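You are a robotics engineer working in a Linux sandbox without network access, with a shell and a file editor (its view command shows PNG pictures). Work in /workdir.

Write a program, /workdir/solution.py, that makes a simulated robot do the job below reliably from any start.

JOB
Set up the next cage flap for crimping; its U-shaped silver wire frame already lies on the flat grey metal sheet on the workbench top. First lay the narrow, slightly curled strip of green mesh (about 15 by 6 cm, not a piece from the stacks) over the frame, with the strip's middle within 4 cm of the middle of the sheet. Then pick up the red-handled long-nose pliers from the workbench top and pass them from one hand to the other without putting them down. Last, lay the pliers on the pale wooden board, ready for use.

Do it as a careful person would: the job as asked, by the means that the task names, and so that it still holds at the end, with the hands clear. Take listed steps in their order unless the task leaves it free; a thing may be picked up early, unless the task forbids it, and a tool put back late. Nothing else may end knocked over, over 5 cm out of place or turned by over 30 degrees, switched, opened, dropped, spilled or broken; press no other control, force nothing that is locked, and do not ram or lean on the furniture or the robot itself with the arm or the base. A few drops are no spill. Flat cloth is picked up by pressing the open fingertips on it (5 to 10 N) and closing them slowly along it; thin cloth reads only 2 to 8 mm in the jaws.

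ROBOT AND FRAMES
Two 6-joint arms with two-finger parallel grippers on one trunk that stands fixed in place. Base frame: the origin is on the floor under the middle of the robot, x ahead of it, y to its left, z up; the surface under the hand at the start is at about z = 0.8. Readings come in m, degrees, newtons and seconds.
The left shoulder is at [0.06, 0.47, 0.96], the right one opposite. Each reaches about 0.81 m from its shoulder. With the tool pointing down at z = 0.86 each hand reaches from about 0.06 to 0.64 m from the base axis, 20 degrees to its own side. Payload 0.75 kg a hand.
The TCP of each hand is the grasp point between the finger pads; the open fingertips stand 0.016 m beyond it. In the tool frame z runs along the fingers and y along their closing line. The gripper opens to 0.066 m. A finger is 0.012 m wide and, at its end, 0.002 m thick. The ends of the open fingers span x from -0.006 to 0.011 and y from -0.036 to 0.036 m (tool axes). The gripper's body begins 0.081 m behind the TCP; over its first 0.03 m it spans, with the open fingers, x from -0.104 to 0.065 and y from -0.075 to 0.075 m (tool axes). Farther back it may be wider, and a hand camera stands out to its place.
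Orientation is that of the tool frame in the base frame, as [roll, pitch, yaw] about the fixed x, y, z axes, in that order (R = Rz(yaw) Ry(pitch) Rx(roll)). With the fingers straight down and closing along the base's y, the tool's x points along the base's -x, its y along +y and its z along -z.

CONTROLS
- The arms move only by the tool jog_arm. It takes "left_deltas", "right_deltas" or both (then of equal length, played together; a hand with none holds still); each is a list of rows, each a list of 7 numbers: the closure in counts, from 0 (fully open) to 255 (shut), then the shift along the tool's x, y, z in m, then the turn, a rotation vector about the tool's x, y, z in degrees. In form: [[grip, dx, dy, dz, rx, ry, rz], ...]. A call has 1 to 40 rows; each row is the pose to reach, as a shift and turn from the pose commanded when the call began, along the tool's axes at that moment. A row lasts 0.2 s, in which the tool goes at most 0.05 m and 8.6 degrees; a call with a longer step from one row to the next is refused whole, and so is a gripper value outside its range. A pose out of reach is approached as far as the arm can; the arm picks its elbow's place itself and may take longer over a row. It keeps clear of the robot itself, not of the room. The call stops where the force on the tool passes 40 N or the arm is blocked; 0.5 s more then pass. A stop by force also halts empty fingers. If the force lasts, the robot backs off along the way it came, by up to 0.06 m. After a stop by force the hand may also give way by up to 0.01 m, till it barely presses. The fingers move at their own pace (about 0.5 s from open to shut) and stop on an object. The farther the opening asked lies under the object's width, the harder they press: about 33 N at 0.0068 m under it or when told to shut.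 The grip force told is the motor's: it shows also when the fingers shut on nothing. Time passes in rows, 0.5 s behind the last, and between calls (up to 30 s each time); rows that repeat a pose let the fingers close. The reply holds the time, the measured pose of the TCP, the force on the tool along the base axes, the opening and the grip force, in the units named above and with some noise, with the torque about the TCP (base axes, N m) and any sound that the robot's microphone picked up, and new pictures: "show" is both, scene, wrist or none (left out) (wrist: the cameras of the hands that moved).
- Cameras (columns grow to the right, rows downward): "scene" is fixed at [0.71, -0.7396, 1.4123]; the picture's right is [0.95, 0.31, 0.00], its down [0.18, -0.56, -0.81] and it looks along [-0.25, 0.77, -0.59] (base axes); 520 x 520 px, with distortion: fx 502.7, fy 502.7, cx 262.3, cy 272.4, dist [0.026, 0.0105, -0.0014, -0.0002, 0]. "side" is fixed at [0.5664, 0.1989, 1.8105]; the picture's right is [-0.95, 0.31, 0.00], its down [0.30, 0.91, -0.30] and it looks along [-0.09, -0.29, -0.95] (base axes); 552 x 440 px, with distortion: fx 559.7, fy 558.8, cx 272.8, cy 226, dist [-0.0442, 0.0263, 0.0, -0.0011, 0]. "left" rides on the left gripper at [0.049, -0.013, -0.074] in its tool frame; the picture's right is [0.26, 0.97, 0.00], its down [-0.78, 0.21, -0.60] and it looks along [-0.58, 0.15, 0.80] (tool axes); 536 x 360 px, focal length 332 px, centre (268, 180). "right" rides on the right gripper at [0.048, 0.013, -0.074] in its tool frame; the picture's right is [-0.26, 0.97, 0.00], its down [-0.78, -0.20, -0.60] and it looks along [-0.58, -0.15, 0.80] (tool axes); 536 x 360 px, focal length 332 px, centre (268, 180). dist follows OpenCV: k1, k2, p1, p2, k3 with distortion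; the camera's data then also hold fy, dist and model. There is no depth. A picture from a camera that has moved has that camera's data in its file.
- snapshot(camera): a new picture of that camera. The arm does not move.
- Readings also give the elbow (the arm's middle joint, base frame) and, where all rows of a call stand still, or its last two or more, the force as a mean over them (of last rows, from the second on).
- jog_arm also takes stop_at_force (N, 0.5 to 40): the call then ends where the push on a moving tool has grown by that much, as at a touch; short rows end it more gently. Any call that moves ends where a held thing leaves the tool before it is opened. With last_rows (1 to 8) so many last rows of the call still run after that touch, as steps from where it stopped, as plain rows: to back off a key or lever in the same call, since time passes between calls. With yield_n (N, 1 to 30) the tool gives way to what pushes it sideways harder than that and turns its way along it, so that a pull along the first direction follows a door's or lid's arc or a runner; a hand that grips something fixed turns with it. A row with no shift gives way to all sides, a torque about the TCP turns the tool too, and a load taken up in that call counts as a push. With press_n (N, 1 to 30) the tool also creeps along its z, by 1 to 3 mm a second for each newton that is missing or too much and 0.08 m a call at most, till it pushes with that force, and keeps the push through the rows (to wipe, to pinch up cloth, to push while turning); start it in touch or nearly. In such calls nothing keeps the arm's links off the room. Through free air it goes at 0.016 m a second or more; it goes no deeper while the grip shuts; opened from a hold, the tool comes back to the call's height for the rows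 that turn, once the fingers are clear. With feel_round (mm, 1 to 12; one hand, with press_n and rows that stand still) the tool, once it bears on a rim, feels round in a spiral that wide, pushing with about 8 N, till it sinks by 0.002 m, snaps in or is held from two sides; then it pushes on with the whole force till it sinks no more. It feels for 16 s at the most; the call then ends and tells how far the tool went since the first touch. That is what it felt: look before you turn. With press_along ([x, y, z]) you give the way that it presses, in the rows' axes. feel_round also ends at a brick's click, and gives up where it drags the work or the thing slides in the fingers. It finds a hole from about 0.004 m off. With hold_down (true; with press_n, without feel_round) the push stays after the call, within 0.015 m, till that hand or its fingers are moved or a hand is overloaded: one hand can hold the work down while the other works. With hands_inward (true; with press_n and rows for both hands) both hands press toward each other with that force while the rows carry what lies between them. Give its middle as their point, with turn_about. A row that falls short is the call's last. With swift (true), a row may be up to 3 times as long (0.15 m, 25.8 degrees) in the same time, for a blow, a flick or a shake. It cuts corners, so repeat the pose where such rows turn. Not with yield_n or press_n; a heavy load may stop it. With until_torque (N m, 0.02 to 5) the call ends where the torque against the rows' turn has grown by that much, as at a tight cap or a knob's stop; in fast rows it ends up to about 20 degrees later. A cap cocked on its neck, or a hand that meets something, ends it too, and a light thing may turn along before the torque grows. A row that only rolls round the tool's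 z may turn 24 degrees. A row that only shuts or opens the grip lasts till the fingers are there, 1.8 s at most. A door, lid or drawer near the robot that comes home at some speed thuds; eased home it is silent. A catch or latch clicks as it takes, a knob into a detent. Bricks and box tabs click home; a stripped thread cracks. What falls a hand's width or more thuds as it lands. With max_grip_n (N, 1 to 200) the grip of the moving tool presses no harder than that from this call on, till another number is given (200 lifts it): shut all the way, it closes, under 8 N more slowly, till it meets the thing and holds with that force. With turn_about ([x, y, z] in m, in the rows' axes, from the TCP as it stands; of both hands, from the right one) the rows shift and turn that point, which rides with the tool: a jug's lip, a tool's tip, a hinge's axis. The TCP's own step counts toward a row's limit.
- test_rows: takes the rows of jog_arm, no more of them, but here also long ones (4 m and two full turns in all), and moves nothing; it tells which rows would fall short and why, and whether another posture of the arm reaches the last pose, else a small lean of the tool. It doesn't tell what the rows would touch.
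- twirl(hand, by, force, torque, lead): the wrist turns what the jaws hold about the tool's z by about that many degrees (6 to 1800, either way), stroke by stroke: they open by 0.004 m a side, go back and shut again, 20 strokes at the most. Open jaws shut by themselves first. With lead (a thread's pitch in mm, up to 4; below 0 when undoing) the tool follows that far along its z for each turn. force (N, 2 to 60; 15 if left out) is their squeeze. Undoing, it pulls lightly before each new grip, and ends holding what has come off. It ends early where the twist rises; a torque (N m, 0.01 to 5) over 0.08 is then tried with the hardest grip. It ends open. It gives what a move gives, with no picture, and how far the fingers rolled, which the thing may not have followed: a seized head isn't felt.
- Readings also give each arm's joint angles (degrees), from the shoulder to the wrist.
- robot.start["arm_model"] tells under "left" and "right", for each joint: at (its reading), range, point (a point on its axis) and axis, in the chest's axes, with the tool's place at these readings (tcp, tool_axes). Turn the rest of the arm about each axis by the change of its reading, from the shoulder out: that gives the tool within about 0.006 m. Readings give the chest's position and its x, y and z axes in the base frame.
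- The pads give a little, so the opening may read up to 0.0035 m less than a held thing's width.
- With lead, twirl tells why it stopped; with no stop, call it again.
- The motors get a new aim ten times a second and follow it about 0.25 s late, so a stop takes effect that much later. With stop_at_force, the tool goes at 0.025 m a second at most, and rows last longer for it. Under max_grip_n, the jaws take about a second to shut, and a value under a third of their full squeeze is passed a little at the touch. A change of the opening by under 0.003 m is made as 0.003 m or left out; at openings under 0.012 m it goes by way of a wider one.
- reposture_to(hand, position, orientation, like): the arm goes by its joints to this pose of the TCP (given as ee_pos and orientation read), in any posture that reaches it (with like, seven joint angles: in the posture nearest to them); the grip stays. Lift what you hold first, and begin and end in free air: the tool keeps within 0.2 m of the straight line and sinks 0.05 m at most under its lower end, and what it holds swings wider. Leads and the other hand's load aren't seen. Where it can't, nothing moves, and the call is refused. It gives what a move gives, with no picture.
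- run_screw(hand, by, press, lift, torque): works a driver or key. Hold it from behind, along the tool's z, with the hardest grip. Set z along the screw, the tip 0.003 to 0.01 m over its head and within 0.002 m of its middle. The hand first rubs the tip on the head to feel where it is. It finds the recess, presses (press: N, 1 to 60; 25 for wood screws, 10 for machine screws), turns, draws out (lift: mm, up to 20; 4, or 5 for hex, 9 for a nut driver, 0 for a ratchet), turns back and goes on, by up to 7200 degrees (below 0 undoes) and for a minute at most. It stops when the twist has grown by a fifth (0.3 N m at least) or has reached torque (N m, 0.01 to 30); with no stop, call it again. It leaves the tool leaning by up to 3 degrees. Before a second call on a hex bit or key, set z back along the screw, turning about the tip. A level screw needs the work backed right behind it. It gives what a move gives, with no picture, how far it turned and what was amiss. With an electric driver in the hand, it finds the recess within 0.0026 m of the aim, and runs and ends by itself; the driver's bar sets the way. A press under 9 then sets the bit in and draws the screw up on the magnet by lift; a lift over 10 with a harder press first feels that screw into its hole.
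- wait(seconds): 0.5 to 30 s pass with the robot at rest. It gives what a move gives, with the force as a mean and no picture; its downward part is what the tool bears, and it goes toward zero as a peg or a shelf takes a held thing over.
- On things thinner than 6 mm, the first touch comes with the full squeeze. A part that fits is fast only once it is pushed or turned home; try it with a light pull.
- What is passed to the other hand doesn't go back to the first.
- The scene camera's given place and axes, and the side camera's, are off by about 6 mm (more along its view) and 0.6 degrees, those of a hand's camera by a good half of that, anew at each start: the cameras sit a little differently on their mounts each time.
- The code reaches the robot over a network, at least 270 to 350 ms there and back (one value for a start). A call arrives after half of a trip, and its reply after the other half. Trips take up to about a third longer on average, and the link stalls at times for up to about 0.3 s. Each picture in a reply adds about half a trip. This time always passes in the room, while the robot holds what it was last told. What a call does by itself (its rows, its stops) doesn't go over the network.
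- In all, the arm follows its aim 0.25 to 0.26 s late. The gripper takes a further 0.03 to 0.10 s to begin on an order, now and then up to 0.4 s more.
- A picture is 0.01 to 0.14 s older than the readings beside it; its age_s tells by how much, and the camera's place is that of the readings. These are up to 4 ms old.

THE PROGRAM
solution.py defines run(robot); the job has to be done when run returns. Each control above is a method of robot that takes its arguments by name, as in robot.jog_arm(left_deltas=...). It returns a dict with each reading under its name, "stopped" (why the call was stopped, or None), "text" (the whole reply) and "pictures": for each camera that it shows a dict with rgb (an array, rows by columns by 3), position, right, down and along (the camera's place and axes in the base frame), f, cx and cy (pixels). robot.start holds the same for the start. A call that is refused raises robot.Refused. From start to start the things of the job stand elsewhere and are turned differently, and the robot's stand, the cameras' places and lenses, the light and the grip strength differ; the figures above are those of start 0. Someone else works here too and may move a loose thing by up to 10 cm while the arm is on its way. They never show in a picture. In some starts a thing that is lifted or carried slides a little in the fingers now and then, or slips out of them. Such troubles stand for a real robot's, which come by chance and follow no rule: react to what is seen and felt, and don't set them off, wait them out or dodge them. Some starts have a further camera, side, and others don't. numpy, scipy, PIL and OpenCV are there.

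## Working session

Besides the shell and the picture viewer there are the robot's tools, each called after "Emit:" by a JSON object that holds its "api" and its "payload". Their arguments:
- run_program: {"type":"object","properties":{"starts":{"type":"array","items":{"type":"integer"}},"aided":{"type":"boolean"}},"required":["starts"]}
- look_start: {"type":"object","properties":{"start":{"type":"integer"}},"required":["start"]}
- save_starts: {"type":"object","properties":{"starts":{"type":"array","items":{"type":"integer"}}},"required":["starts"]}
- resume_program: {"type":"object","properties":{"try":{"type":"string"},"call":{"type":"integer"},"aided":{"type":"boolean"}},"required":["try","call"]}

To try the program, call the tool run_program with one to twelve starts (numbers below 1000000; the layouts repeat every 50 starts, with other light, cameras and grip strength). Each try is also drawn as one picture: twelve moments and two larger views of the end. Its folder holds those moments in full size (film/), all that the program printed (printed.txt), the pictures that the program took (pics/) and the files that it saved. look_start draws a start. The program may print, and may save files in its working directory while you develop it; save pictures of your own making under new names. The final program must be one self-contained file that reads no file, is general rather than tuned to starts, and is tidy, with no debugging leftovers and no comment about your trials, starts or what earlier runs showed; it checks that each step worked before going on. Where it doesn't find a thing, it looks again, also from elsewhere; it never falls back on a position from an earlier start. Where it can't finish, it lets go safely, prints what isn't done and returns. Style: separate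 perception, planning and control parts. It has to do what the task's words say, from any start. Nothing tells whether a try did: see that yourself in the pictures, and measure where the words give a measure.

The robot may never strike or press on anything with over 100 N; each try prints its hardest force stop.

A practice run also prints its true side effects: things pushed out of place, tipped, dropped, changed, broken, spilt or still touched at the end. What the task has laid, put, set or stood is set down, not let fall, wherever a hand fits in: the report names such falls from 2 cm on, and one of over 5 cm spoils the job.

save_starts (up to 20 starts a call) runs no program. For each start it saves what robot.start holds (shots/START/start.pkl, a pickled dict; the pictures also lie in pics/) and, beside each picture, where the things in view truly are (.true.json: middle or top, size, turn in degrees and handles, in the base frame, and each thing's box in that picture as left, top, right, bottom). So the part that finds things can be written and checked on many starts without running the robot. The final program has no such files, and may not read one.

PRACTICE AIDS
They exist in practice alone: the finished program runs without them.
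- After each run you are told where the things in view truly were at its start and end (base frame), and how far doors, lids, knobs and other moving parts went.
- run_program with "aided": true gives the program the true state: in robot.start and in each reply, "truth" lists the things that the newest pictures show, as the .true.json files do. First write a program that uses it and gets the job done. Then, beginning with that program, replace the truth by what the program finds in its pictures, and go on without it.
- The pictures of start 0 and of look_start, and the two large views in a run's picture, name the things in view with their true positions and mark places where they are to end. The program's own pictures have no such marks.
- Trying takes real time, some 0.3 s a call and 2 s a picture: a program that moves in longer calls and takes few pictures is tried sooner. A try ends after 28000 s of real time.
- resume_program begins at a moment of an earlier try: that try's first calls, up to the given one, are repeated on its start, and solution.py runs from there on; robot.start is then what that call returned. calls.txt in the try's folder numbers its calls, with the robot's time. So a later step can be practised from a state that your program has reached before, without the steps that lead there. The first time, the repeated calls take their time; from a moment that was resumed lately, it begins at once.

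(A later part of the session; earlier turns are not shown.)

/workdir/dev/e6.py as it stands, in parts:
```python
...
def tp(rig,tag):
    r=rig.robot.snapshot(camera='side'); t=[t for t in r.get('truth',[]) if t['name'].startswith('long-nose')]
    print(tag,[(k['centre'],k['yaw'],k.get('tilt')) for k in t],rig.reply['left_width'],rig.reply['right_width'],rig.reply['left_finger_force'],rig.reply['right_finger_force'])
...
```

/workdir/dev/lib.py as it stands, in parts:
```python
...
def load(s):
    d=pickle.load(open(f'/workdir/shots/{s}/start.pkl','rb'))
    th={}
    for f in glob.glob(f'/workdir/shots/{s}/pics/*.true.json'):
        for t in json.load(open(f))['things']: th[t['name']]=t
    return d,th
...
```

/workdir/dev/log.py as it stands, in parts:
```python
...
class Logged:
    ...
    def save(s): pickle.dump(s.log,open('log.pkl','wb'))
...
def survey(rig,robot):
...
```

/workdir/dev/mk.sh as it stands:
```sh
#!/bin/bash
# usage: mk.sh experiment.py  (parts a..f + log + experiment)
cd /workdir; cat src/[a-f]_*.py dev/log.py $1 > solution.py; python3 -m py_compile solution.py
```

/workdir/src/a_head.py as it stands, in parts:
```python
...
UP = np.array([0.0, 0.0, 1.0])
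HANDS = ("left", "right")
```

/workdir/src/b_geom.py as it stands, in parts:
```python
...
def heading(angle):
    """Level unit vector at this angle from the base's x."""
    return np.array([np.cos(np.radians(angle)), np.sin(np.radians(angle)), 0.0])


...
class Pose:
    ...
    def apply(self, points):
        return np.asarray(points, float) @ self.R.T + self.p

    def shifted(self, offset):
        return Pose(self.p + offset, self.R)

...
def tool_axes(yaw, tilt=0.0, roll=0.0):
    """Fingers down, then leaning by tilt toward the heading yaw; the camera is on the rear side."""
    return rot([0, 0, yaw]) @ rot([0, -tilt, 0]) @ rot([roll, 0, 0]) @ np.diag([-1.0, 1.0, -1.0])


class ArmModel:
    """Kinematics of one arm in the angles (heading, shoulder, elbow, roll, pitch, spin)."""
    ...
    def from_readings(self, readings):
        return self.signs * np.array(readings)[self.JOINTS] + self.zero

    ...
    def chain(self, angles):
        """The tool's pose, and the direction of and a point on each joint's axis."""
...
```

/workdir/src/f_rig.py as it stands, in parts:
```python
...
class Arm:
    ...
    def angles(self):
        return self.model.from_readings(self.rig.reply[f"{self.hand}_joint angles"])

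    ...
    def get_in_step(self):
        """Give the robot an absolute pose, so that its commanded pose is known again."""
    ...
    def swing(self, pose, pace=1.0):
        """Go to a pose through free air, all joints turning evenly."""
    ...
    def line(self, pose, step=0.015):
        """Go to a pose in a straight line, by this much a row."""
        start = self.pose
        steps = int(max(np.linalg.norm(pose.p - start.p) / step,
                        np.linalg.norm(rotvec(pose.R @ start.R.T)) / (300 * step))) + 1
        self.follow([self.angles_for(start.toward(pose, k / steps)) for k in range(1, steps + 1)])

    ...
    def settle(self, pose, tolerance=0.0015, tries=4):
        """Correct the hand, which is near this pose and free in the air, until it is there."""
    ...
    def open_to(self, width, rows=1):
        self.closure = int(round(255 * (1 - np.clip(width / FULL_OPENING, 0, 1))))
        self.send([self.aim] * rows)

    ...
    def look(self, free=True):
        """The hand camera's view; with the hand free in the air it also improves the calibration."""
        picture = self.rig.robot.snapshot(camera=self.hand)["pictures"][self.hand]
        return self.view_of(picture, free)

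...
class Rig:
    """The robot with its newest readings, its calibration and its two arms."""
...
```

View /workdir/runs/009_start25/film.png

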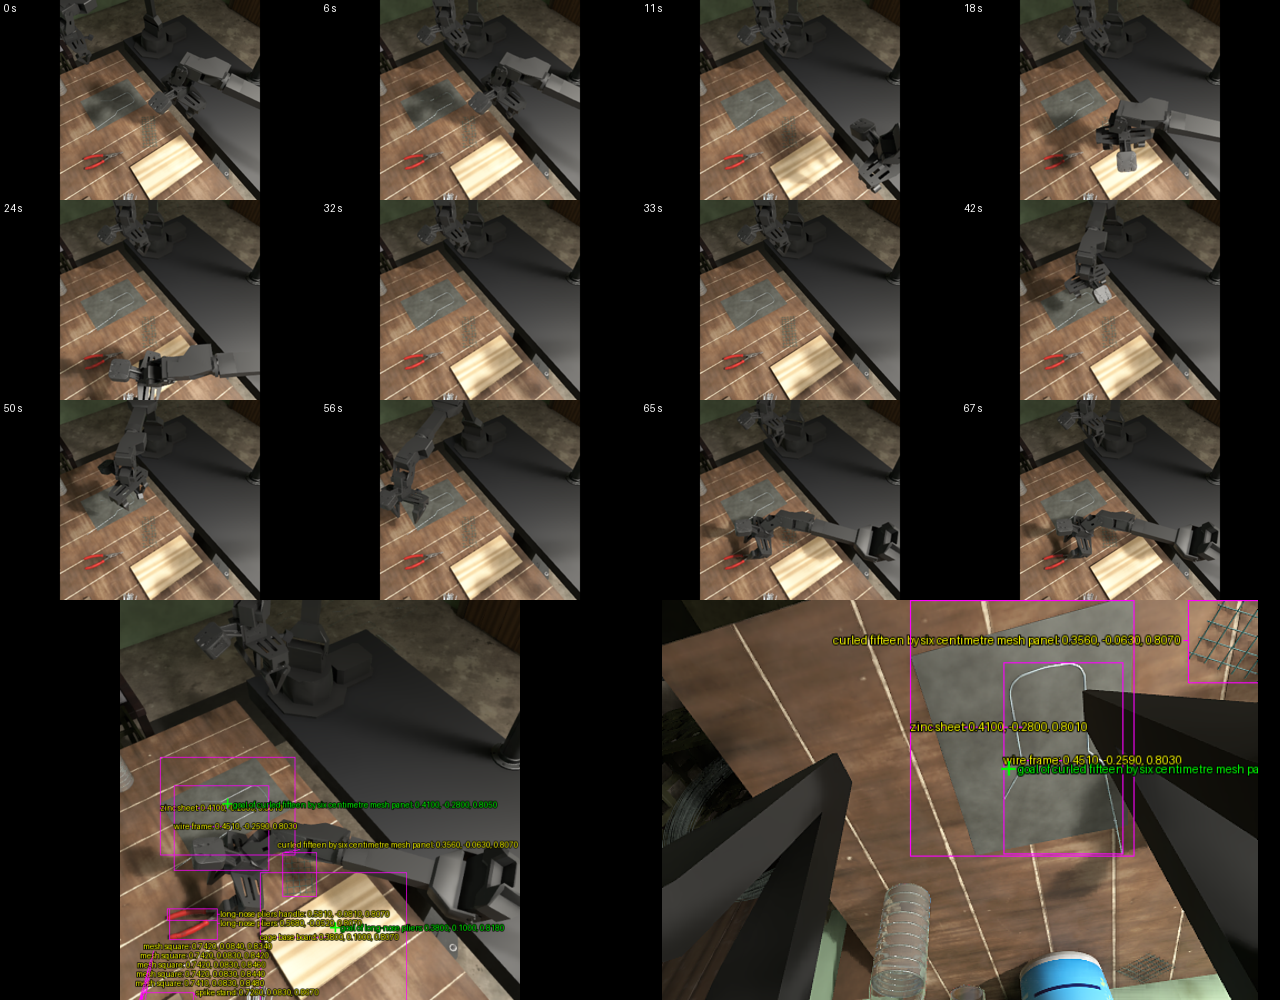

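```bash
cd /workdir; python3 - <<'E'
exec(open('dev/off.py').read())
np.set_printoptions(precision=2)
rows=[]
for f in sorted(glob.glob('runs/*/log.pkl')):
    log=pickle.load(open(f,'rb'))
    try: st=log[0][2]; M={h:ArmModel(st,h) for h in HANDS}
    except Exception as e: print(f,e); continue
    T={h:[] for h in HANDS}
    for i,e in enumerate(log):
        n,kw,r=e[:3]
        for h in HANDS:
            if h+'_deltas' in kw and 'left_ee_pos' in r:
                q=M[h].from_readings(r[h+'_joint angles']); P,ax,pt=M[h].chain(q)
                J=np.vstack([np.cross(ax,P.p-pt).T,ax.T]); w=np.r_[r[h+'_ft_force'],r[h+'_ft_torque']]
                tau=J.T@w; T[h].append(tau); rows.append((q[2],np.linalg.norm(w[:3]),tau,f[5:16],h,np.linalg.svd(J)[1][-1]))
    for h in HANDS:
        if T[h]: print(f,h,len(T[h]),np.percentile(T[h],5,axis=0),np.percentile(T[h],95,axis=0))
rows.sort(key=lambda r:r[0])
for r in rows[:45]: print('%.1f %.1f'%r[:2],r[2],r[3],r[4],'%.3f'%r[5])
E
```

```text
runs/003_start1/log.pkl tuple index out of range
runs/004_start0/log.pkl tuple index out of range
runs/005_start3/log.pkl tuple index out of range
runs/006_start2/log.pkl left 5 [-0.35 -0.69 -5.63 -0.26 -3.81 -0.06] [0.7  2.34 4.65 0.35 3.29 0.06]
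runs/006_start2/log.pkl right 16 [-0.48 -2.44 -5.23 -0.34 -3.97 -0.04] [0.65 3.08 5.72 0.24 4.22 0.07]
runs/007_start0/log.pkl left 5 [-0.35 -0.66 -5.71 -0.45 -3.91 -0.09] [0.82 2.02 4.39 0.23 3.36 0.04]
runs/007_start0/log.pkl right 16 [-1.48 -2.77 -6.4  -0.32 -5.37 -0.02] [1.33 4.08 5.89 0.33 4.43 0.05]
runs/007_start13/log.pkl left 5 [-0.11 -0.63 -5.59 -0.31 -3.79 -0.04] [0.43 1.66 4.31 0.08 3.36 0.02]
runs/007_start13/log.pkl right 13 [-0.53 -2.71 -4.32 -0.32 -3.19 -0.07] [0.56 1.48 4.91 0.27 3.44 0.08]
runs/007_start23/log.pkl left 5 [-0.65 -0.24 -5.53 -0.34 -3.9  -0.04] [0.72 2.32 5.1  0.23 3.7  0.07]
runs/007_start23/log.pkl right 14 [-0.32 -2.59 -4.28 -0.28 -3.62 -0.06] [0.5  2.16 4.8  0.19 3.32 0.05]
runs/007_start35/log.pkl left 5 [-0.48 -0.28 -4.89 -0.35 -3.45 -0.03] [0.52 1.54 3.75 0.17 3.07 0.03]
runs/007_start35/log.pkl right 12 [-1.92 -1.84 -5.48 -0.88 -5.17 -0.09] [2.78 5.42 5.82 0.29 4.73 0.08]
runs/007_start7/log.pkl left 5 [-0.62 -0.3  -4.58 -0.33 -3.2  -0.07] [0.69 1.79 3.91 0.27 2.86 0.02]
runs/007_start7/log.pkl right 9 [-0.12 -3.28 -4.7  -0.31 -3.76 -0.05] [0.5  2.73 6.55 0.28 4.95 0.08]
runs/007_start8/log.pkl left 5 [-0.23 -0.66 -5.77 -0.26 -3.95 -0.04] [0.84 1.81 4.43 0.21 3.5  0.04]
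runs/007_start8/log.pkl right 10 [-0.22 -2.48 -4.16 -0.31 -3.42 -0.07] [0.64 1.7  5.11 0.25 3.66 0.01]
runs/008_start13/log.pkl left 5 [-0.34 -0.45 -5.5  -0.45 -3.82 -0.07] [0.66 1.83 4.34 0.1  3.24 0.02]
runs/008_start13/log.pkl right 22 [-0.55 -2.32 -4.61 -0.31 -3.09 -0.03] [0.58 3.34 4.71 0.3  3.66 0.07]
runs/008_start8/log.pkl left 5 [-0.4  -0.77 -5.93 -0.4  -4.03 -0.04] [0.66 2.04 4.59 0.23 3.56 0.02]
runs/008_start8/log.pkl right 22 [-0.43 -2.99 -4.24 -0.24 -3.22 -0.07] [0.26 3.34 4.99 0.19 3.26 0.09]
runs/009_start21/log.pkl left 6 [-0.23 -0.14 -5.84 -0.39 -4.17 -0.04] [0.5  1.81 5.35 0.25 3.72 0.06]
runs/009_start21/log.pkl right 10 [-0.84 -3.79 -5.24 -0.32 -3.75 -0.06] [0.97 1.91 5.86 0.38 4.42 0.09]
runs/009_start25/log.pkl left 7 [-1.33 -2.72 -5.77 -0.33 -3.92 -0.05] [2.81 2.67 6.27 0.29 5.39 0.03]
runs/009_start25/log.pkl right 6 [-0.67 -1.76 -5.59 -0.27 -4.14 -0.07] [0.84 1.44 4.42 0.21 3.3  0.04]
19.4 31.7 [ 3.77  1.7   4.88  0.09  5.72 -0.  ] 009_start25 left 0.040
20.3 21.6 [-1.7  -3.51 -4.42  0.29 -3.42 -0.05] 009_start25 left 0.042
34.3 30.2 [ 2.61  1.76  5.65 -0.43  4.98  0.05] 007_start35 right 0.069
34.3 7.1 [ 0.32  4.93  2.85 -0.63  0.65  0.01] 007_start35 right 0.069
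34.5 9.5 [-0.01  6.02  3.66 -1.09  0.47 -0.08] 007_start35 right 0.069
34.8 33.0 [-3.89  0.15 -5.16 -0.1  -5.88 -0.1 ] 007_start35 right 0.070
36.4 2.5 [ 0.14 -0.9  -0.16 -0.06  0.45 -0.01] 007_start0/ right 0.075
36.5 7.6 [-0.73  4.12  2.72  0.12  0.56 -0.02] 007_start0/ right 0.075
36.9 22.4 [-1.45  1.84  5.09  0.16  4.23 -0.  ] 007_start0/ right 0.076
37.1 30.5 [ 1.22 -1.58 -6.52 -0.27 -5.88  0.  ] 007_start0/ right 0.076
37.8 27.0 [-1.11  2.94  6.55  0.3   5.04  0.01] 007_start0/ right 0.078
41.5 12.0 [0.4  0.14 2.61 0.22 2.67 0.02] 006_start2/ right 0.085
42.6 23.6 [-0.36  2.44  6.    0.02  4.41  0.02] 006_start2/ right 0.088
43.8 24.3 [0.57 2.81 6.76 0.18 5.29 0.06] 007_start7/ right 0.090
43.9 7.3 [-0.59  4.06  2.54  0.19  0.37 -0.02] 007_start0/ right 0.090
44.0 20.4 [-1.56  1.62  4.89  0.13  3.73 -0.01] 007_start0/ right 0.090
44.2 5.3 [ 0.25 -1.75 -0.18  0.09  0.86  0.1 ] 007_start0/ right 0.090
44.5 6.6 [ 0.34 -2.7  -2.54 -0.31 -1.06  0.  ] 007_start0/ right 0.091
44.7 16.0 [ 0.34  0.37 -2.97 -0.19 -2.93 -0.  ] 007_start0/ right 0.091
44.9 21.3 [ 1.87  0.8   4.49 -0.61  4.06 -0.04] 007_start35 right 0.088
45.0 28.2 [ 1.28 -1.3  -6.35 -0.16 -5.2   0.02] 007_start0/ right 0.092
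46.2 26.2 [ 0.57  2.95  6.84  0.44  4.53 -0.  ] 006_start2/ left 0.095
46.5 28.1 [0.23 2.85 7.29 0.13 5.04 0.07] 007_start23 left 0.095
46.7 25.0 [ 2.97  1.4   5.48 -0.71  4.32 -0.06] 007_start35 right 0.093
46.7 20.5 [0.02 2.08 5.5  0.26 4.05 0.05] 009_start21 left 0.096
46.7 21.5 [0.67 2.24 5.68 0.2  3.99 0.02] 007_start7/ left 0.096
46.9 24.5 [-0.07  2.22  6.29  0.12  4.52  0.03] 008_start13 left 0.096
47.2 22.4 [ 2.41  0.73  4.9  -0.55  4.53 -0.02] 007_start35 right 0.094
47.2 23.5 [-0.16  2.6   6.25 -0.1   4.24 -0.03] 007_start7/ right 0.096
47.2 3.5 [-0.06 -2.05 -1.2   0.04 -0.15 -0.04] 007_start7/ right 0.096
47.2 19.8 [0.25 1.94 5.44 0.14 4.21 0.04] 007_start35 left 0.097
47.3 23.9 [0.12 2.43 6.37 0.19 4.55 0.03] 007_start0/ left 0.097
47.4 24.9 [0.56 3.09 6.86 0.3  4.6  0.02] 009_start25 left 0.097
47.4 24.3 [-0.07  2.57  6.65  0.3   4.9  -0.  ] 008_start8/ left 0.097
47.6 23.4 [-0.11  2.03  6.19  0.11  4.72  0.02] 007_start13 left 0.097
47.8 24.0 [-0.23  2.28  6.46  0.25  4.85  0.03] 007_start8/ left 0.098
49.0 6.8 [ 0.17 -2.76 -2.29  0.18 -0.49  0.07] 007_start7/ right 0.100
51.7 21.9 [ 0.15  1.92  6.09  0.04  4.59 -0.03] 009_start21 right 0.105
51.8 20.3 [ 0.11  2.27  6.    0.02  4.44 -0.05] 007_start7/ right 0.105
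51.8 20.4 [ 0.1   1.85  5.66 -0.35  4.2  -0.03] 007_start0/ right 0.106
51.8 13.4 [-0.46  0.81  3.6  -0.1   3.   -0.  ] 007_start0/ right 0.105
51.9 22.5 [ 0.93  1.84  5.89 -0.3   4.13 -0.01] 009_start25 right 0.106
52.0 7.5 [ 0.22 -0.39  1.6  -0.08  1.94 -0.09] 007_start35 right 0.106
52.0 11.3 [ 0.06  0.59  3.05 -0.04  2.63 -0.01] 007_start23 right 0.106
52.0 3.3 [-0.18 -0.94  0.03 -0.17  0.82 -0.  ] 009_start25 right 0.106
```

```bash
cd /workdir; cat dev/e3.py | tail -40; python3 - <<'E'
exec(open('dev/off.py').read())
for run in ('004_start0','005_start3'):
    log=pickle.load(open(f'runs/{run}/log.pkl','rb')); print(type(log),len(log),[type(x) for x in log[0]],[type(x) for x in log[1]])
    st=log[0][-1]; M={h:ArmModel(st,h) for h in HANDS}
    for i,e in enumerate(log):
        r=e[-1]
        if 'left_ee_pos' not in r: continue
        for h in HANDS:
            q=M[h].from_readings(r[h+'_joint angles'])
            if q[2]<36: print(run,i,h,q,r[h+'_ft_force'],'%.1f'%np.linalg.norm(r[h+'_ft_force']),r['stopped'])
E
```

```text
def run(robot):
    g=Rig2(robot)
    try:
        for h,sg in (('right',1),('left',-1)):
            o='left' if h=='right' else 'right'
            g.to(o,[0.3,0.35*sg,1.05],down(0),quiet=True)
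            for p,R in (([0.35,-0.1,1.0],down(0)),([0.35,-0.1,0.92],down(0)),([0.35,-0.1,0.95],down(45)),([0.35,-0.1,0.95],down(-45)),([0.35,-0.1,0.95],down(-90)),([0.35,-0.1,0.95],down(0)),([0.35,-0.1,0.95],down(90)),([0.4,-0.05,0.95],down(150)),([0.35,-0.1,0.95],down(90)),([0.45,-0.1,0.95],down(40,10)),
                  ([0.55,-0.05,0.95],down(40,25)),([0.58,-0.05,0.90],down(40,40)),([0.58,-0.05,0.90],down(10,40)),([0.58,-0.05,0.90],down(70,40)),([0.62,-0.03,0.88],down(40,45)),([0.45,-0.2,0.95],down(0,0)),([0.35,-0.1,1.0],down(0))):
                M=np.diag([1,sg,1.]); p=M@p; R=M@R@M
                g.to(h,p,R,quiet=True,show='wrist')
    finally:
        g.save()
<class 'list'> 84 [<class 'str'>, <class 'dict'>] [<class 'str'>, <class 'dict'>]
<class 'list'> 37 [<class 'str'>, <class 'dict'>] [<class 'str'>, <class 'dict'>]
005_start3 12 right [ 40.6 -31.3  28.9  -0.1  68.8   0.7] [-20.3, -17.8, -3.9] 27.3 None
005_start3 30 left [-40.7 -32.3  30.6   0.1  67.9  -0.7] [-23.3, 21.8, -5.0] 32.3 None
```

```bash
cd /workdir; cat > dev/e7.py <<'E'
def run(robot):
    robot=Logged(robot); rig=Rig(robot)
    try:
        L,R=rig.arms['left'],rig.arms['right']
        L.swing(Pose(np.array([0.25,0.36,1.05]),tool_axes(0,0)))
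        A=R
        def pose(e,z,tilt=50,hd=42):
            d=2*0.303*np.cos(np.radians(e/2)); Rt=tool_axes(hd,tilt); wz=z-0.2*Rt[2,2]-0.96
            w=A.model.shoulder+np.sqrt(d*d-wz*wz)*heading(hd)+wz*UP
            return Pose(w+0.2*Rt[:,2],Rt)
        def do(tag,P,step=0.01):
            try:
                if not A.in_step: A.get_in_step()
                A.line(P,step); s=''
            except Trouble as t: s='STOP'
            F=np.array(rig.reply['right_ft_force']); h=A.pose
            print(f'{tag:10s}',A.angles[1:3],'Fr %.0f Fz %.0f'%(F@heading(42),F[2]),'err r %.1f z %.1f'%((h.p-P.p)@heading(42)*1e3,(h.p-P.p)[2]*1e3),s)
        A.swing(pose(60,0.92))
        for e in (40,30,22,15,8):
            do(f'out{e}',pose(e,0.92)); do('down',pose(e,0.87)); do('up',pose(e,0.92)); do('down',pose(e,0.87)); do('back',pose(55,0.87)); do('up',pose(55,0.92))
    finally:
        robot.save()
E
dev/mk.sh dev/e7.py
```

```text
(no output)
```

Emit:
{"api": "run_program", "payload": {"starts": [25]}}

```text
start 25: the program ran to its end; ended at 80 s after 40 calls; force stops 8, the hardest at 40 N; side effects: none; picture: runs/010_start25/film.png
truly, at the start (base frame, m): curled fifteen by six centimetre mesh panel middle [0.356, -0.063, 0.807], turned 61.0 degrees; zinc sheet middle [0.41, -0.28, 0.801], turned -90.0 degrees; long-nose pliers middle [0.568, -0.052, 0.807], turned 163.0 degrees; cage base board middle [0.38, 0.1, 0.807], turned 0.0 degrees; bottle cap middle [0.589, -0.481, 0.995], turned -70.0 degrees; water bottle middle [0.589, -0.481, 0.899], turned -70.0 degrees; wire frame middle [0.451, -0.259, 0.803], turned -90.0 degrees; long-nose pliers handle middle [0.581, -0.081, 0.807], turned to 0.0 degrees (shut 0.0, open 30.0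); pail lid middle [0.857, -0.297, 0.988], turned -78.0 degrees; paint pail middle [0.857, -0.297, 0.895], turned -78.0 degrees
truly, at the end (base frame, m): curled fifteen by six centimetre mesh panel middle [0.356, -0.063, 0.807], turned 61.0 degrees; zinc sheet middle [0.41, -0.28, 0.801], turned -90.0 degrees; long-nose pliers middle [0.568, -0.052, 0.807], turned 163.0 degrees; cage base board middle [0.38, 0.1, 0.807], turned 0.0 degrees; long-nose pliers handle middle [0.581, -0.081, 0.807], turned to 0.0 degrees (shut 0.0, open 30.0); row of wire tips middle [0.742, 0.04, 0.847], turned to -0.0 degrees (shut 0.0, open 120.0); row of wire tips middle [0.74, 0.041, 0.834], turned to -0.0 degrees (shut 0.0, open 120.0); row of wire tips middle [0.741, 0.041, 0.843], turned to -0.0 degrees (shut 0.0, open 120.0); row of wire tips middle [0.741, 0.041, 0.841], turned to -0.0 degrees (shut 0.0, open 120.0); row of wire ends middle [0.742, 0.044, 0.847], turned to -0.0 degrees (shut 0.0, open 100.0); row of wire tips middle [0.741, 0.04, 0.837], turned to -0.0 degrees (shut 0.0, open 120.0); row of wire tips middle [0.742, 0.04, 0.845], turned to -0.0 degrees (shut 0.0, open 120.0); row of wire ends middle [0.742, 0.045, 0.843], turned to 0.0 degrees (shut 0.0, open 100.0); row of wire tips middle [0.742, 0.04, 0.836], turned to -0.0 degrees (shut 0.0, open 120.0); row of wire tips middle [0.742, 0.041, 0.839], turned to -0.0 degrees (shut 0.0, open 120.0); row of wire ends middle [0.742, 0.044, 0.836], turned to -0.0 degrees (shut 0.0, open 100.0)
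truly, parts that move: long-nose pliers handle turns from 0 (shut) to 30 (open) degrees: 0 at the start, 0 to 0 on the way, 0 at the end; row of wire tips turns from 0 (shut) to 120 (open) degrees: -0 at the start, -0 to -0 on the way, -0 at the end; row of wire tips turns from 0 (shut) to 120 (open) degrees: -0 at the start, -0 to -0 on the way, -0 at the end; row of wire tips turns from 0 (shut) to 120 (open) degrees: -0 at the start, -0 to -0 on the way, -0 at the end; row of wire tips turns from 0 (shut) to 120 (open) degrees: -0 at the start, -0 to -0 on the way, -0 at the end; row of wire ends turns from 0 (shut) to 100 (open) degrees: -0 at the start, -0 to -0 on the way, -0 at the end; row of wire tips turns from 0 (shut) to 120 (open) degrees: -0 at the start, -0 to -0 on the way, -0 at the end; row of wire tips turns from 0 (shut) to 120 (open) degrees: -0 at the start, -0 to -0 on the way, -0 at the end
r 0.4 z -5.3 
   ! 27 jog_arm ['stops so far: 2, the hardest at 40 N', 'stopped in row 6 (right hand): the force on the tool passed its limit at 40 N (the readings are from after the stop); the commanded pose is now the measured one']
down       [-11.6  14.9] Fr 30 Fz -2 err r -1.5 z 4.8 STOP
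   ! 28 reposture_to ['stops so far: 2, the hardest at 40 N']
   ! 29 jog_arm ['stops so far: 3, the hardest at 40 N', 'stopped in row 3 (right hand): the force on the tool passed its limit at 40 N (the readings are from after the stop); the commanded pose is now the measured one']
back       [-14.  24.] Fr -32 Fz 1 err r 48.8 z -24.6 STOP
   ! 30 reposture_to ['stops so far: 3, the hardest at 40 N']
   ! 31 jog_arm ['stops so far: 3, the hardest at 40 N']
up         [-36.   54.6] Fr 27 Fz -3 err r -0.5 z -6.7 
   ! 32 jog_arm ['stops so far: 3, the hardest at 40 N']
out8       [-13.3   9.1] Fr -33 Fz 2 err r -0.6 z 4.7 
   ! 33 jog_arm ['stops so far: 4, the hardest at 40 N', 'stopped in row 6 (right hand): the force on the tool passed its limit at 40 N (the readings are from after the stop); the commanded pose is now the measured one']
down       [-13.2  10.8] Fr 8 Fz -0 err r 3.3 z 55.8 STOP
   ! 34 reposture_to ['stops so far: 5, the hardest at 40 N', 'stopped (right hand): the force on the tool passed its limit at 40 N (the readings are from after the stop); the commanded pose is now the measured one']
   ! 35 jog_arm ['stops so far: 5, the hardest at 40 N']
up         [-14.8   8. ] Fr -31 Fz 3 err r -0.6 z 30.1 
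   ! 36 jog_arm ['stops so far: 6, the hardest at 40 N', 'stopped in row 9 (right hand): the force on the tool passed its limit at 40 N (the readings are from after the stop); the commanded pose is now the measured one']
down       [-12.8  10.8] Fr 27 Fz -2 err r -0.3 z 46.1 STOP
   ! 37 reposture_to ['stops so far: 6, the hardest at 40 N']
   ! 38 jog_arm ['stops so far: 7, the hardest at 40 N', 'stopped in row 3 (right hand): the force on the tool passed its limit at 40 N (the readings are from after the stop); the commanded pose is now the measured one']
back       [-14.8  19.6] Fr -18 Fz 2 err r 57.7 z 13.8 STOP
   ! 39 reposture_to ['stops so far: 7, the hardest at 40 N']
   ! 40 jog_arm ['stops so far: 8, the hardest at 40 N', 'stopped in row 3 (right hand): the force on the tool passed its limit at 40 N (the readings are from after the stop); the commanded pose is now the measured one']
up         [-16.9  26.4] Fr -31 Fz 1 err r 51.5 z -56.6 STOP
```

```bash
cd /workdir; grep -v "stops so far" runs/010_start25/printed.txt; python3 - <<'E'
exec(open('dev/off.py').read())
log=pickle.load(open('runs/010_start25/log.pkl','rb'));st=log[0][2];M=ArmModel(st,'right')
for i in range(21,41):
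    n,kw,r=log[i]; print(i,n,len(kw.get('right_deltas',[])),M.from_readings(r['right_joint angles']),np.array(r['right_ee_pos'])*1e3,r['right_ft_force'],r['time_s'],(r['stopped'] or '')[:20])
E
```

```text
out40      [-28.8  40.5] Fr -29 Fz -1 err r -1.1 z -2.2 
down       [-23.6  40. ] Fr -19 Fz 4 err r 0.3 z -0.1 
up         [-27.9  40.2] Fr -3 Fz -9 err r -1.0 z -11.3 
down       [-23.8  40.1] Fr -12 Fz 5 err r 0.6 z 2.2 
back       [-30.6  54.9] Fr 27 Fz -6 err r 0.9 z -5.6 
up         [-36.1  55.3] Fr -2 Fz -8 err r -1.0 z -8.2 
out30      [-23.7  30.7] Fr -34 Fz -2 err r -1.3 z -2.6 
down       [-18.3  29.9] Fr -28 Fz 4 err r 0.1 z -2.7 
up         [-22.7  30. ] Fr 3 Fz -9 err r -0.8 z -10.6 
down       [-18.6  30.3] Fr -29 Fz 3 err r -1.2 z -2.5 
back       [-30.6  54.6] Fr 28 Fz -6 err r 0.2 z -5.8 
up         [-36.1  55.2] Fr 20 Fz -6 err r -0.8 z -7.7 
out22      [-19.3  22.1] Fr -36 Fz -1 err r -0.7 z -2.8 
down       [-14.1  21.2] Fr -23 Fz 3 err r 0.6 z -1.0 
up         [-18.4  21.9] Fr 1 Fz -9 err r -1.2 z -13.1 
down       [-14.4  21.8] Fr -29 Fz 2 err r -0.4 z -1.5 
back       [-30.5  54.4] Fr 27 Fz -6 err r 1.1 z -5.2 
up         [-36.1  55.3] Fr 12 Fz -7 err r -1.9 z -9.2 
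out15      [-15.9  16.1] Fr -31 Fz 0 err r -2.5 z -8.3 
down       [-11.6  14.7] Fr 21 Fz 2 err r 2.3 z 10.4 STOP
up         [-15.3  14.8] Fr 35 Fz -4 err r 0.4 z -5.3 
down       [-11.6  14.9] Fr 30 Fz -2 err r -1.5 z 4.8 STOP
back       [-14.  24.] Fr -32 Fz 1 err r 48.8 z -24.6 STOP
up         [-36.   54.6] Fr 27 Fz -3 err r -0.5 z -6.7 
out8       [-13.3   9.1] Fr -33 Fz 2 err r -0.6 z 4.7 
down       [-13.2  10.8] Fr 8 Fz -0 err r 3.3 z 55.8 STOP
up         [-14.8   8. ] Fr -31 Fz 3 err r -0.6 z 30.1 
down       [-12.8  10.8] Fr 27 Fz -2 err r -0.3 z 46.1 STOP
back       [-14.8  19.6] Fr -18 Fz 2 err r 57.7 z 13.8 STOP
up         [-16.9  26.4] Fr -31 Fz 1 err r 51.5 z -56.6 STOP
21 jog_arm 6 [ 42.1 -30.5  54.4  -0.5  16.3   0.7] [573.1  -7.9 864.3] [20.3, 18.2, -6.3] 43.9 
22 jog_arm 6 [ 42.  -36.1  55.3  -0.8  21.7   0.9] [567.5 -14.8 910.4] [8.9, 8.6, -6.9] 46.1 
23 jog_arm 7 [ 42.  -15.9  16.1  -0.5  40.8   0.7] [614.6  27.6 910.9] [-22.9, -20.4, 0.0] 48.6 
24 jog_arm 5 [ 42.  -11.6  14.7  -0.9  35.6   0.8] [622.4  34.2 880.8] [16.3, 13.9, 1.7] 50.9 stopped in row 5 (ri
25 reposture_to 0 [ 42.  -11.6  15.7  -0.8  35.3   0.7] [620.5  33.3 872.7] [-21.0, -18.4, 4.0] 52.0 
26 jog_arm 5 [ 41.9 -15.3  14.8  -0.4  40.6   0. ] [617.   29.  914.7] [26.5, 22.9, -4.1] 53.9 
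27 jog_arm 6 [ 42.  -11.6  14.9  -0.3  37.1  -0.1] [618.7  32.3 875.4] [22.9, 19.7, -1.7] 56.2 stopped in row 6 (ri
28 reposture_to 0 [ 42.  -11.4  15.4  -0.3  37.1  -0.1] [617.1  31.5 868.2] [4.8, 3.5, 5.2] 57.3 
29 jog_arm 7 [ 42.1 -14.   24.   -0.1  33.1  -0.2] [608.4  24.4 845.7] [-24.3, -20.5, 1.1] 58.7 stopped in row 3 (ri
30 reposture_to 0 [ 42.1 -13.1  24.2  -0.1  33.2  -0.3] [606.1  22.8 832.8] [8.6, 8.9, 3.2] 59.9 
31 jog_arm 11 [ 42.  -36.   54.6  -0.4  22.3   0. ] [568.3 -13.7 913.5] [20.0, 18.4, -2.8] 62.9 
32 jog_arm 7 [ 41.9 -13.3   9.1  -0.   43.9  -0.3] [618.8  31.  924.6] [-25.0, -21.7, 1.7] 65.5 
33 jog_arm 6 [ 42.  -13.2  10.8  -0.3  38.1   0. ] [625.3  37.7 925.3] [6.1, 5.1, -0.1] 68.3 stopped in row 6 (ri
34 reposture_to 0 [ 42.  -13.3  10.4  -0.3  38.8   0. ] [624.7  37.2 927.9] [4.6, 3.9, 1.3] 69.9 stopped (right hand)
35 jog_arm 2 [ 42.  -14.8   8.   -0.2  45.    0. ] [618.7  31.8 949.9] [-23.2, -20.5, 2.7] 71.5 
36 jog_arm 9 [ 42.  -12.8  10.8  -0.2  39.7   0. ] [622.5  35.6 916.5] [20.4, 17.6, -2.2] 74.2 stopped in row 9 (ri
37 reposture_to 0 [ 42.  -12.5  11.5  -0.2  39.6   0. ] [621.2  35.1 907.4] [5.1, 5.0, 4.1] 75.4 
38 jog_arm 8 [ 42.1 -14.8  19.6  -0.1  35.5  -0.1] [614.7  30.4 883.7] [-13.4, -11.5, 2.5] 76.8 stopped in row 3 (ri
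39 reposture_to 0 [ 42.1 -14.4  20.3  -0.1  35.6  -0.1] [612.8  28.3 872.5] [-23.4, -21.0, 0.7] 78.0 
40 jog_arm 8 [ 42.1 -16.9  26.4  -0.2  33.4  -0.2] [605.8  22.3 863.3] [-23.0, -21.4, 1.4] 79.4 stopped in row 3 (ri
```

```bash
cd /workdir; cat > dev/e8.py <<'E'
def run(robot):
    robot=Logged(robot); rig=Rig(robot)
    try:
        L,R=rig.arms['left'],rig.arms['right']
        survey(rig,robot)
        A=R; A.open_to(0.03)
        for tilt in (30,45,55,60,65,70,76):
            Rt=tool_axes(42,tilt); corner=Rt@np.array([0.010,0,0.016])
            P=Pose(np.array([0.58,0.0,0.8-corner[2]]) if tilt>40 else np.array([0.54,-0.02,0.8-corner[2]]),Rt)
            U=P.shifted(0.05*UP); A.swing(U); U=P.shifted(0.035*UP); A.swing(U); A.settle(U)
            out=[]
            for dz in (0.02,0.012,0.006,0.002,-0.002,-0.006):
                A.line(P.shifted(dz*UP),0.004); h=A.pose; out.append((h.p-P.p)[2]*1e3)
                if out[-1]>dz*1e3+5: break
            print(tilt,np.array(out),'tilt now %.1f'%np.degrees(np.arccos(-h.R[2,2])),'corner z %.1f'%(h.apply([0.010,0,0.016])[2]*1e3-800)); A.look(False)
            A.line(P.shifted(0.05*UP))
    finally:
        robot.save()
E
dev/mk.sh dev/e8.py
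```

```text
(no output)
```

Emit:
{"api": "run_program", "payload": {"starts": [8]}}

```text
start 8: the program ran to its end; ended at 182 s after 108 calls; force stops 0; side effects: none; picture: runs/011_start8/film.png
truly, at the start (base frame, m): curled fifteen by six centimetre mesh panel middle [0.292, -0.018, 0.807], turned 171.0 degrees; zinc sheet middle [0.41, -0.18, 0.801], turned -90.0 degrees; long-nose pliers middle [0.718, 0.076, 0.807], turned -177.0 degrees; cage base board middle [0.38, 0.2, 0.807], turned 0.0 degrees; wire frame middle [0.451, -0.159, 0.803], turned -90.0 degrees; bottle cap middle [0.589, -0.381, 0.995], turned -70.0 degrees; water bottle middle [0.589, -0.381, 0.899], turned -70.0 degrees; finished mesh flap middle [0.598, 0.344, 0.822], turned 138.0 degrees; finished mesh flap middle [0.597, 0.352, 0.829], turned 138.0 degrees; finished mesh flap middle [0.601, 0.346, 0.825], turned 137.0 degrees; finished mesh flap middle [0.602, 0.354, 0.836], turned 139.0 degrees; finished mesh flap middle [0.597, 0.356, 0.832], turned 134.0 degrees; finished mesh flap middle [0.594, 0.343, 0.812], turned 136.0 degrees; finished mesh flap middle [0.59, 0.349, 0.815], turned 135.0 degrees; finished mesh flap middle [0.592, 0.345, 0.808], turned 137.0 degrees; finished mesh flap middle [0.591, 0.361, 0.819], turned 131.0 degrees
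truly, at the end (base frame, m): curled fifteen by six centimetre mesh panel middle [0.292, -0.018, 0.807], turned 171.0 degrees; zinc sheet middle [0.41, -0.18, 0.801], turned -90.0 degrees; long-nose pliers middle [0.718, 0.076, 0.807], turned -177.0 degrees; cage base board middle [0.38, 0.2, 0.807], turned 0.0 degrees; long-nose pliers handle middle [0.74, 0.054, 0.807], turned to 0.0 degrees (shut 0.0, open 30.0); row of wire tips middle [0.742, 0.14, 0.847], turned to -0.0 degrees (shut 0.0, open 120.0); row of wire tips middle [0.74, 0.141, 0.834], turned to -0.0 degrees (shut 0.0, open 120.0); row of wire tips middle [0.741, 0.14, 0.837], turned to -0.0 degrees (shut 0.0, open 120.0); row of wire tips middle [0.742, 0.14, 0.836], turned to -0.0 degrees (shut 0.0, open 120.0); row of wire tips middle [0.742, 0.141, 0.843], turned to -0.0 degrees (shut 0.0, open 120.0); row of wire tips middle [0.742, 0.14, 0.845], turned to -0.0 degrees (shut 0.0, open 120.0); row of wire tips middle [0.742, 0.141, 0.841], turned to -0.0 degrees (shut 0.0, open 120.0); row of wire tips middle [0.742, 0.14, 0.83], turned to -0.0 degrees (shut 0.0, open 120.0); row of wire tips middle [0.742, 0.141, 0.839], turned to -0.0 degrees (shut 0.0, open 120.0); row of wire tips middle [0.742, 0.141, 0.832], turned to -0.0 degrees (shut 0.0, open 120.0); row of wire tips middle [0.743, 0.14, 0.828], turned to -0.0 degrees (shut 0.0, open 120.0)
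truly, parts that move: row of wire ends turns from 0 (shut) to 100 (open) degrees: -0 at the start, -0 to -0 on the way, -0 at the end; row of wire tips turns from 0 (shut) to 120 (open) degrees: -0 at the start, -0 to -0 on the way, -0 at the end; long-nose pliers handle turns from 0 (shut) to 30 (open) degrees: 0 at the start, 0 to 0 on the way, 0 at the end; row of wire tips turns from 0 (shut) to 120 (open) degrees: -0 at the start, -0 to -0 on the way, -0 at the end; row of wire tips turns from 0 (shut) to 120 (open) degrees: -0 at the start, -0 to -0 on the way, -0 at the end; row of wire tips turns from 0 (shut) to 120 (open) degrees: -0 at the start, -0 to -0 on the way, -0 at the end; row of wire tips turns from 0 (shut) to 120 (open) degrees: 0 at the start, 0 to 0 on the way, 0 at the end; row of wire tips turns from 0 (shut) to 120 (open) degrees: -0 at the start, -0 to -0 on the way, -0 at the end
30 [21.  13.2 10.7  5.1 -0.5  0.6] tilt now 30.8 corner z 0.6
45 [19.3 12.   6.1  2.2  0.   0.1] tilt now 45.3 corner z 0.1
55 [22.2 11.7  3.1  0.4  0.2 -0.1] tilt now 55.7 corner z -0.0
   ! 70 jog_arm ["right hand out of reach, approached as far as the arm can: row 3 (row 3: the arm can't take that pose from this posture; short by 0.01 m and 3.0 degrees)"]
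60 [25.  11.7  5.5  1.2 -0.2  0.8] tilt now 58.4 corner z 0.6
   ! 77 jog_arm ["right hand out of reach, approached as far as the arm can: row 4 (row 4: the arm can't take that pose from this posture; short by 0.03 m and 6.0 degrees)"]
65 [18.2  8.5  7.7  9.5] tilt now 65.4 corner z 9.6
70 [16.6 17.9] tilt now 69.9 corner z 17.9
   ! 100 jog_arm ['right hand out of reach, approached as far as the arm can: row 3 (row 3: joint 4, 6 at its end (1 is at the shoulder); short by 0.002 m and 3.0 degrees)']
76 [26.2] tilt now 74.3 corner z 25.8
```

```bash
cd /workdir; sed -i "s/if t\['name'\].startswith('long-nose')\]/if t['name']=='long-nose pliers']/" dev/e6.py; dev/mk.sh dev/e6.py
```

```text
(no output)
```

Emit:
{"api": "run_program", "payload": {"starts": [21,16], "aided": true}}

```text
start 21: the program crashed; ended at 115 s after 75 calls; force stops 0; side effects: nose pliers is still touched; nose pliers handle is still touched; picture: runs/012_start21/film.png
truly, at the start (base frame, m): curled fifteen by six centimetre mesh panel middle [0.37, 0.043, 0.807], turned 94.0 degrees; zinc sheet middle [0.41, -0.18, 0.801], turned -90.0 degrees; long-nose pliers middle [0.537, -0.015, 0.807], turned 25.0 degrees; cage base board middle [0.38, 0.2, 0.807], turned 0.0 degrees; wire frame middle [0.451, -0.159, 0.803], turned -90.0 degrees; long-nose pliers handle middle [0.508, -0.002, 0.807], turned to 0.0 degrees (shut 0.0, open 30.0); finished mesh flap middle [0.596, 0.352, 0.829], turned 138.0 degrees; finished mesh flap middle [0.597, 0.344, 0.822], turned 138.0 degrees; finished mesh flap middle [0.602, 0.354, 0.836], turned 139.0 degrees; finished mesh flap middle [0.601, 0.346, 0.825], turned 137.0 degrees; finished mesh flap middle [0.597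, 0.356, 0.832], turned 134.0 degrees; finished mesh flap middle [0.59, 0.35, 0.815], turned 135.0 degrees; finished mesh flap middle [0.594, 0.344, 0.812], turned 136.0 degrees; finished mesh flap middle [0.592, 0.346, 0.808], turned 137.0 degrees; finished mesh flap middle [0.591, 0.361, 0.819], turned 131.0 degrees; finished mesh flap middle [0.591, 0.348, 0.802], turned 131.0 degrees
truly, at the end (base frame, m): curled fifteen by six centimetre mesh panel middle [0.37, 0.043, 0.807], turned 94.0 degrees; zinc sheet middle [0.41, -0.18, 0.801], turned -90.0 degrees; long-nose pliers middle [0.412, 0.108, 0.879], turned 129.0 degrees; cage base board middle [0.38, 0.2, 0.807], turned 0.0 degrees; long-nose pliers handle middle [0.407, 0.077, 0.877], turned to -0.0 degrees (shut 0.0, open 30.0); wire frame middle [0.451, -0.159, 0.803], turned -90.0 degrees; spike stand middle [0.726, 0.183, 0.867], turned -90.0 degrees; row of wire tips middle [0.742, 0.14, 0.847], turned to -0.0 degrees (shut 0.0, open 120.0); mesh square middle [0.741, 0.183, 0.848], turned -90.0 degrees; mesh square middle [0.742, 0.184, 0.844], turned -90.0 degrees; mesh square middle [0.742, 0.184, 0.842], turned -90.0 degrees; mesh square middle [0.742, 0.183, 0.846], turned -90.0 degrees; mesh square middle [0.742, 0.183, 0.838], turned -91.0 degrees; mesh square middle [0.743, 0.184, 0.84], turned -90.0 degrees; mesh square middle [0.743, 0.182, 0.836], turned -91.0 degrees; mesh square middle [0.742, 0.184, 0.834], turned -93.0 degrees
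truly, parts that move: long-nose pliers handle turns from 0 (shut) to 30 (open) degrees: 0 at the start, 0 to 0 on the way, -0 at the end; row of wire ends turns from 0 (shut) to 100 (open) degrees: -0 at the start, -0 to -0 on the way, -0 at the end; row of wire tips turns from 0 (shut) to 120 (open) degrees: -0 at the start, -0 to -0 on the way, -0 at the end
up         r err [-0.3  0.7 -4.2] [-0.1  0.3  0.3] F [3.8, 4.4, -9.5] w 0.0515
up [([0.539, -0.015, 0.844], 26.0, 0)] 0.066 0.0515 0.0 33.0
meet       r err [0.1 0.9 0.4] [0.3 0.2 0.2] F [11.5, 11.6, -6.9] w 0.0515
meet [([0.434, 0.012, 0.861], 92.0, 1)] 0.066 0.0515 0.1 33.0
[0.4 0.  0.9] 90.0
near       l err [-1.   0.9 -2.4] [ 0.5 -0.2 -0.4] F [15.2, -8.5, -3.5] w 0.066
near       l err [ 0.4 -0.5 -0.6] [ 0.1 -0.3 -0.3] F [-13.8, 11.3, 1.9] w 0.066
take       l err [ 0.6 -1.2 -0.1] [-0.  -0.3  0. ] F [2.5, -2.7, 3.8] w 0.066
before [([0.433, 0.011, 0.864], 92.0, 1)] 0.066 0.0515 0.0 33.0
w 0.014
both [([0.436, 0.01, 0.863], 91.0, 0)] 0.014 0.0515 32.4 32.3
opened [([0.437, 0.011, 0.859], 91.0, 7)] 0.014 0.066 33.3 0.0
passed [([0.437, 0.012, 0.858], 91.0, 7)] 0.014 0.066 32.7 0.0
slack 0.29653609088945687 [ -60.9  -60.9  118.6   82.    38.6 -131.5]
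   ! 68 jog_arm ["left hand out of reach, approached as far as the arm can: row 10 (row 10: the arm can't take that pose from this posture; short by 0.008 m and 3.0 degrees)"]
over [([0.413, 0.107, 0.879], 129.0, 6)] 0.014 0.066 33.3 0.1
Traceback (most recent call last):
  File "solution.py", line 629, in run
    T.line(A,0.005); err(T,A,'lay'); tp(rig,'laid'); T.open_to(0.066,2); T.line(A.shifted(0.06*UP),0.01); T.look(); tp(rig,'end'); rig.fixed_views()
    ~~~~~~^^^^^^^^^
  File "solution.py", line 493, in line
    self.follow([self.angles_for(start.toward(pose, k / steps)) for k in range(1, steps + 1)])
    ~~~~~~~~~~~^^^^^^^^^^^^^^^^^^^^^^^^^^^^^^^^^^^^^^^^^^^^^^^^^^^^^^^^^^^^^^^^^^^^^^^^^^^^^^^
  File "solution.py", line 476, in follow
    self.send(aims)
    ~~~~~~~~~^^^^^^
  File "solution.py", line 460, in send
    reply = self.rig.call("jog_arm", **{f"{self.hand}_deltas": rows}, **options)
  File "solution.py", line 541, in call
    self.reply = getattr(self.robot, control)(**arguments)
                 ~~~~~~~~~~~~~~~~~~~~~~~~~~~~^^^^^^^^^^^^^
  File "solution.py", line 564, in f
    r=getattr(s._r,name)(**kw); s.log.append((name,kw,r))
Refused: row 1 steps farther than a row can; nothing moved

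start 16: the program ran to its end; ended at 121 s after 79 calls; force stops 0; side effects: green panel on the floor; picture: runs/012_start16/film.png
truly, at the start (base frame, m): curled fifteen by six centimetre mesh panel middle [0.382, -0.028, 0.807], turned 145.0 degrees; zinc sheet middle [0.46, -0.23, 0.801], turned -90.0 degrees; long-nose pliers middle [0.571, -0.008, 0.807], turned -135.0 degrees; cage base board middle [0.43, 0.15, 0.807], turned 0.0 degrees; wire frame middle [0.501, -0.209, 0.803], turned -90.0 degrees; long-nose pliers handle middle [0.603, -0.009, 0.807], turned to 0.0 degrees (shut 0.0, open 30.0)
truly, at the end (base frame, m): zinc sheet middle [0.46, -0.23, 0.801], turned -90.0 degrees; long-nose pliers middle [0.41, -0.03, 0.807], turned -90.0 degrees; cage base board middle [0.43, 0.15, 0.807], turned 0.0 degrees; long-nose pliers handle middle [0.433, -0.009, 0.807], turned to 0.0 degrees (shut 0.0, open 30.0); wire frame middle [0.501, -0.209, 0.803], turned -90.0 degrees; finished mesh flap middle [0.644, 0.293, 0.812], turned 136.0 degrees; finished mesh flap middle [0.648, 0.294, 0.822], turned 138.0 degrees; finished mesh flap middle [0.64, 0.299, 0.815], turned 135.0 degrees; finished mesh flap middle [0.642, 0.295, 0.808], turned 137.0 degrees; finished mesh flap middle [0.651, 0.296, 0.825], turned 137.0 degrees; finished mesh flap middle [0.647, 0.302, 0.829], turned 138.0 degrees; finished mesh flap middle [0.641, 0.298, 0.802], turned 131.0 degrees; finished mesh flap middle [0.647, 0.306, 0.832], turned 134.0 degrees; finished mesh flap middle [0.643, 0.299, 0.805], turned 133.0 degrees; finished mesh flap middle [0.652, 0.304, 0.836], turned 139.0 degrees; finished mesh flap middle [0.641, 0.311, 0.819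], turned 131.0 degrees
truly, parts that move: long-nose pliers handle turns from 0 (shut) to 30 (open) degrees: 0 at the start, 0 to 0 on the way, 0 at the end; row of wire tips turns from 0 (shut) to 120 (open) degrees: -0 at the start, -0 to -0 on the way, -0 at the end; row of wire tips turns from 0 (shut) to 120 (open) degrees: -0 at the start, -0 to -0 on the way, -0 at the end; row of wire tips turns from 0 (shut) to 120 (open) degrees: -0 at the start, -0 to -0 on the way, -0 at the end; row of wire tips turns from 0 (shut) to 120 (open) degrees: -0 at the start, -0 to -0 on the way, -0 at the end; row of wire tips turns from 0 (shut) to 120 (open) degrees: -0 at the start, -0 to -0 on the way, -0 at the end
slack 0.08512270172381553 [ 40.1 -30.5  61.5  14.   14.5 -17. ]
down       r err [-0.8 -0.5  0. ] [-0.1  0.3 -0.1] F [-2.8, -3.2, 7.7] w 0.0659
w 0.0148
gripped [([0.575, -0.009, 0.807], -137.0, 0)] 0.0659 0.0148 0.0 20.8
up         r err [-0.9 -1.  -6.4] [-0.8  0.5  0.3] F [-0.5, -0.6, -8.9] w 0.0144
up [([0.57, -0.01, 0.83], -135.0, 21)] 0.0659 0.0144 0.0 21.0
meet       r err [-0.1  0.4  0.7] [0.1 0.3 0. ] F [-10.3, -10.4, 3.4] w 0.0148
meet [([0.41, -0.017, 0.843], -90.0, 33)] 0.0659 0.0148 0.0 21.7
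[ 0.4 -0.   0.9] -90.00000000000001
near       l err [-0.2 -0.9 -0.2] [ 0.  -0.2 -0.2] F [-14.5, 8.2, -1.0] w 0.0659
near       l err [-0.5  0.9  0.1] [-0.1  0.3  0.4] F [-12.4, 10.3, 2.4] w 0.0659
take       l err [ 0.9  0.7 -0.6] [ 0.1 -0.3 -0.1] F [-11.6, 11.8, 3.9] w 0.0659
before [([0.41, -0.016, 0.843], -90.0, 32)] 0.0659 0.0148 0.1 20.8
w 0.0
both [([0.41, -0.016, 0.843], -90.0, 32)] 0.0 0.0148 15.6 20.8
   ! 58 jog_arm ['heard: thud, thud']
opened [([0.41, -0.03, 0.807], -90.0, 0)] 0.0 0.0659 15.4 0.1
passed [([0.41, -0.03, 0.807], -90.0, 0)] 0.0 0.0659 15.0 0.1
slack 0.2438671386450107 [ -62.2  -54.7  106.6   74.2   40.5 -122.9]
over [([0.41, -0.03, 0.807], -90.0, 0)] 0.0 0.0659 15.3 0.0
lay        l err [ 8.5 12.   8.4] [ 1.8 -3.6  2.8] F [-2.0, 2.3, 5.3] w 0.0
laid [([0.41, -0.03, 0.807], -90.0, 0)] 0.0 0.0659 15.2 0.1
end [([0.41, -0.03, 0.807], -90.0, 0)] 0.0659 0.0659 0.0 0.0
```

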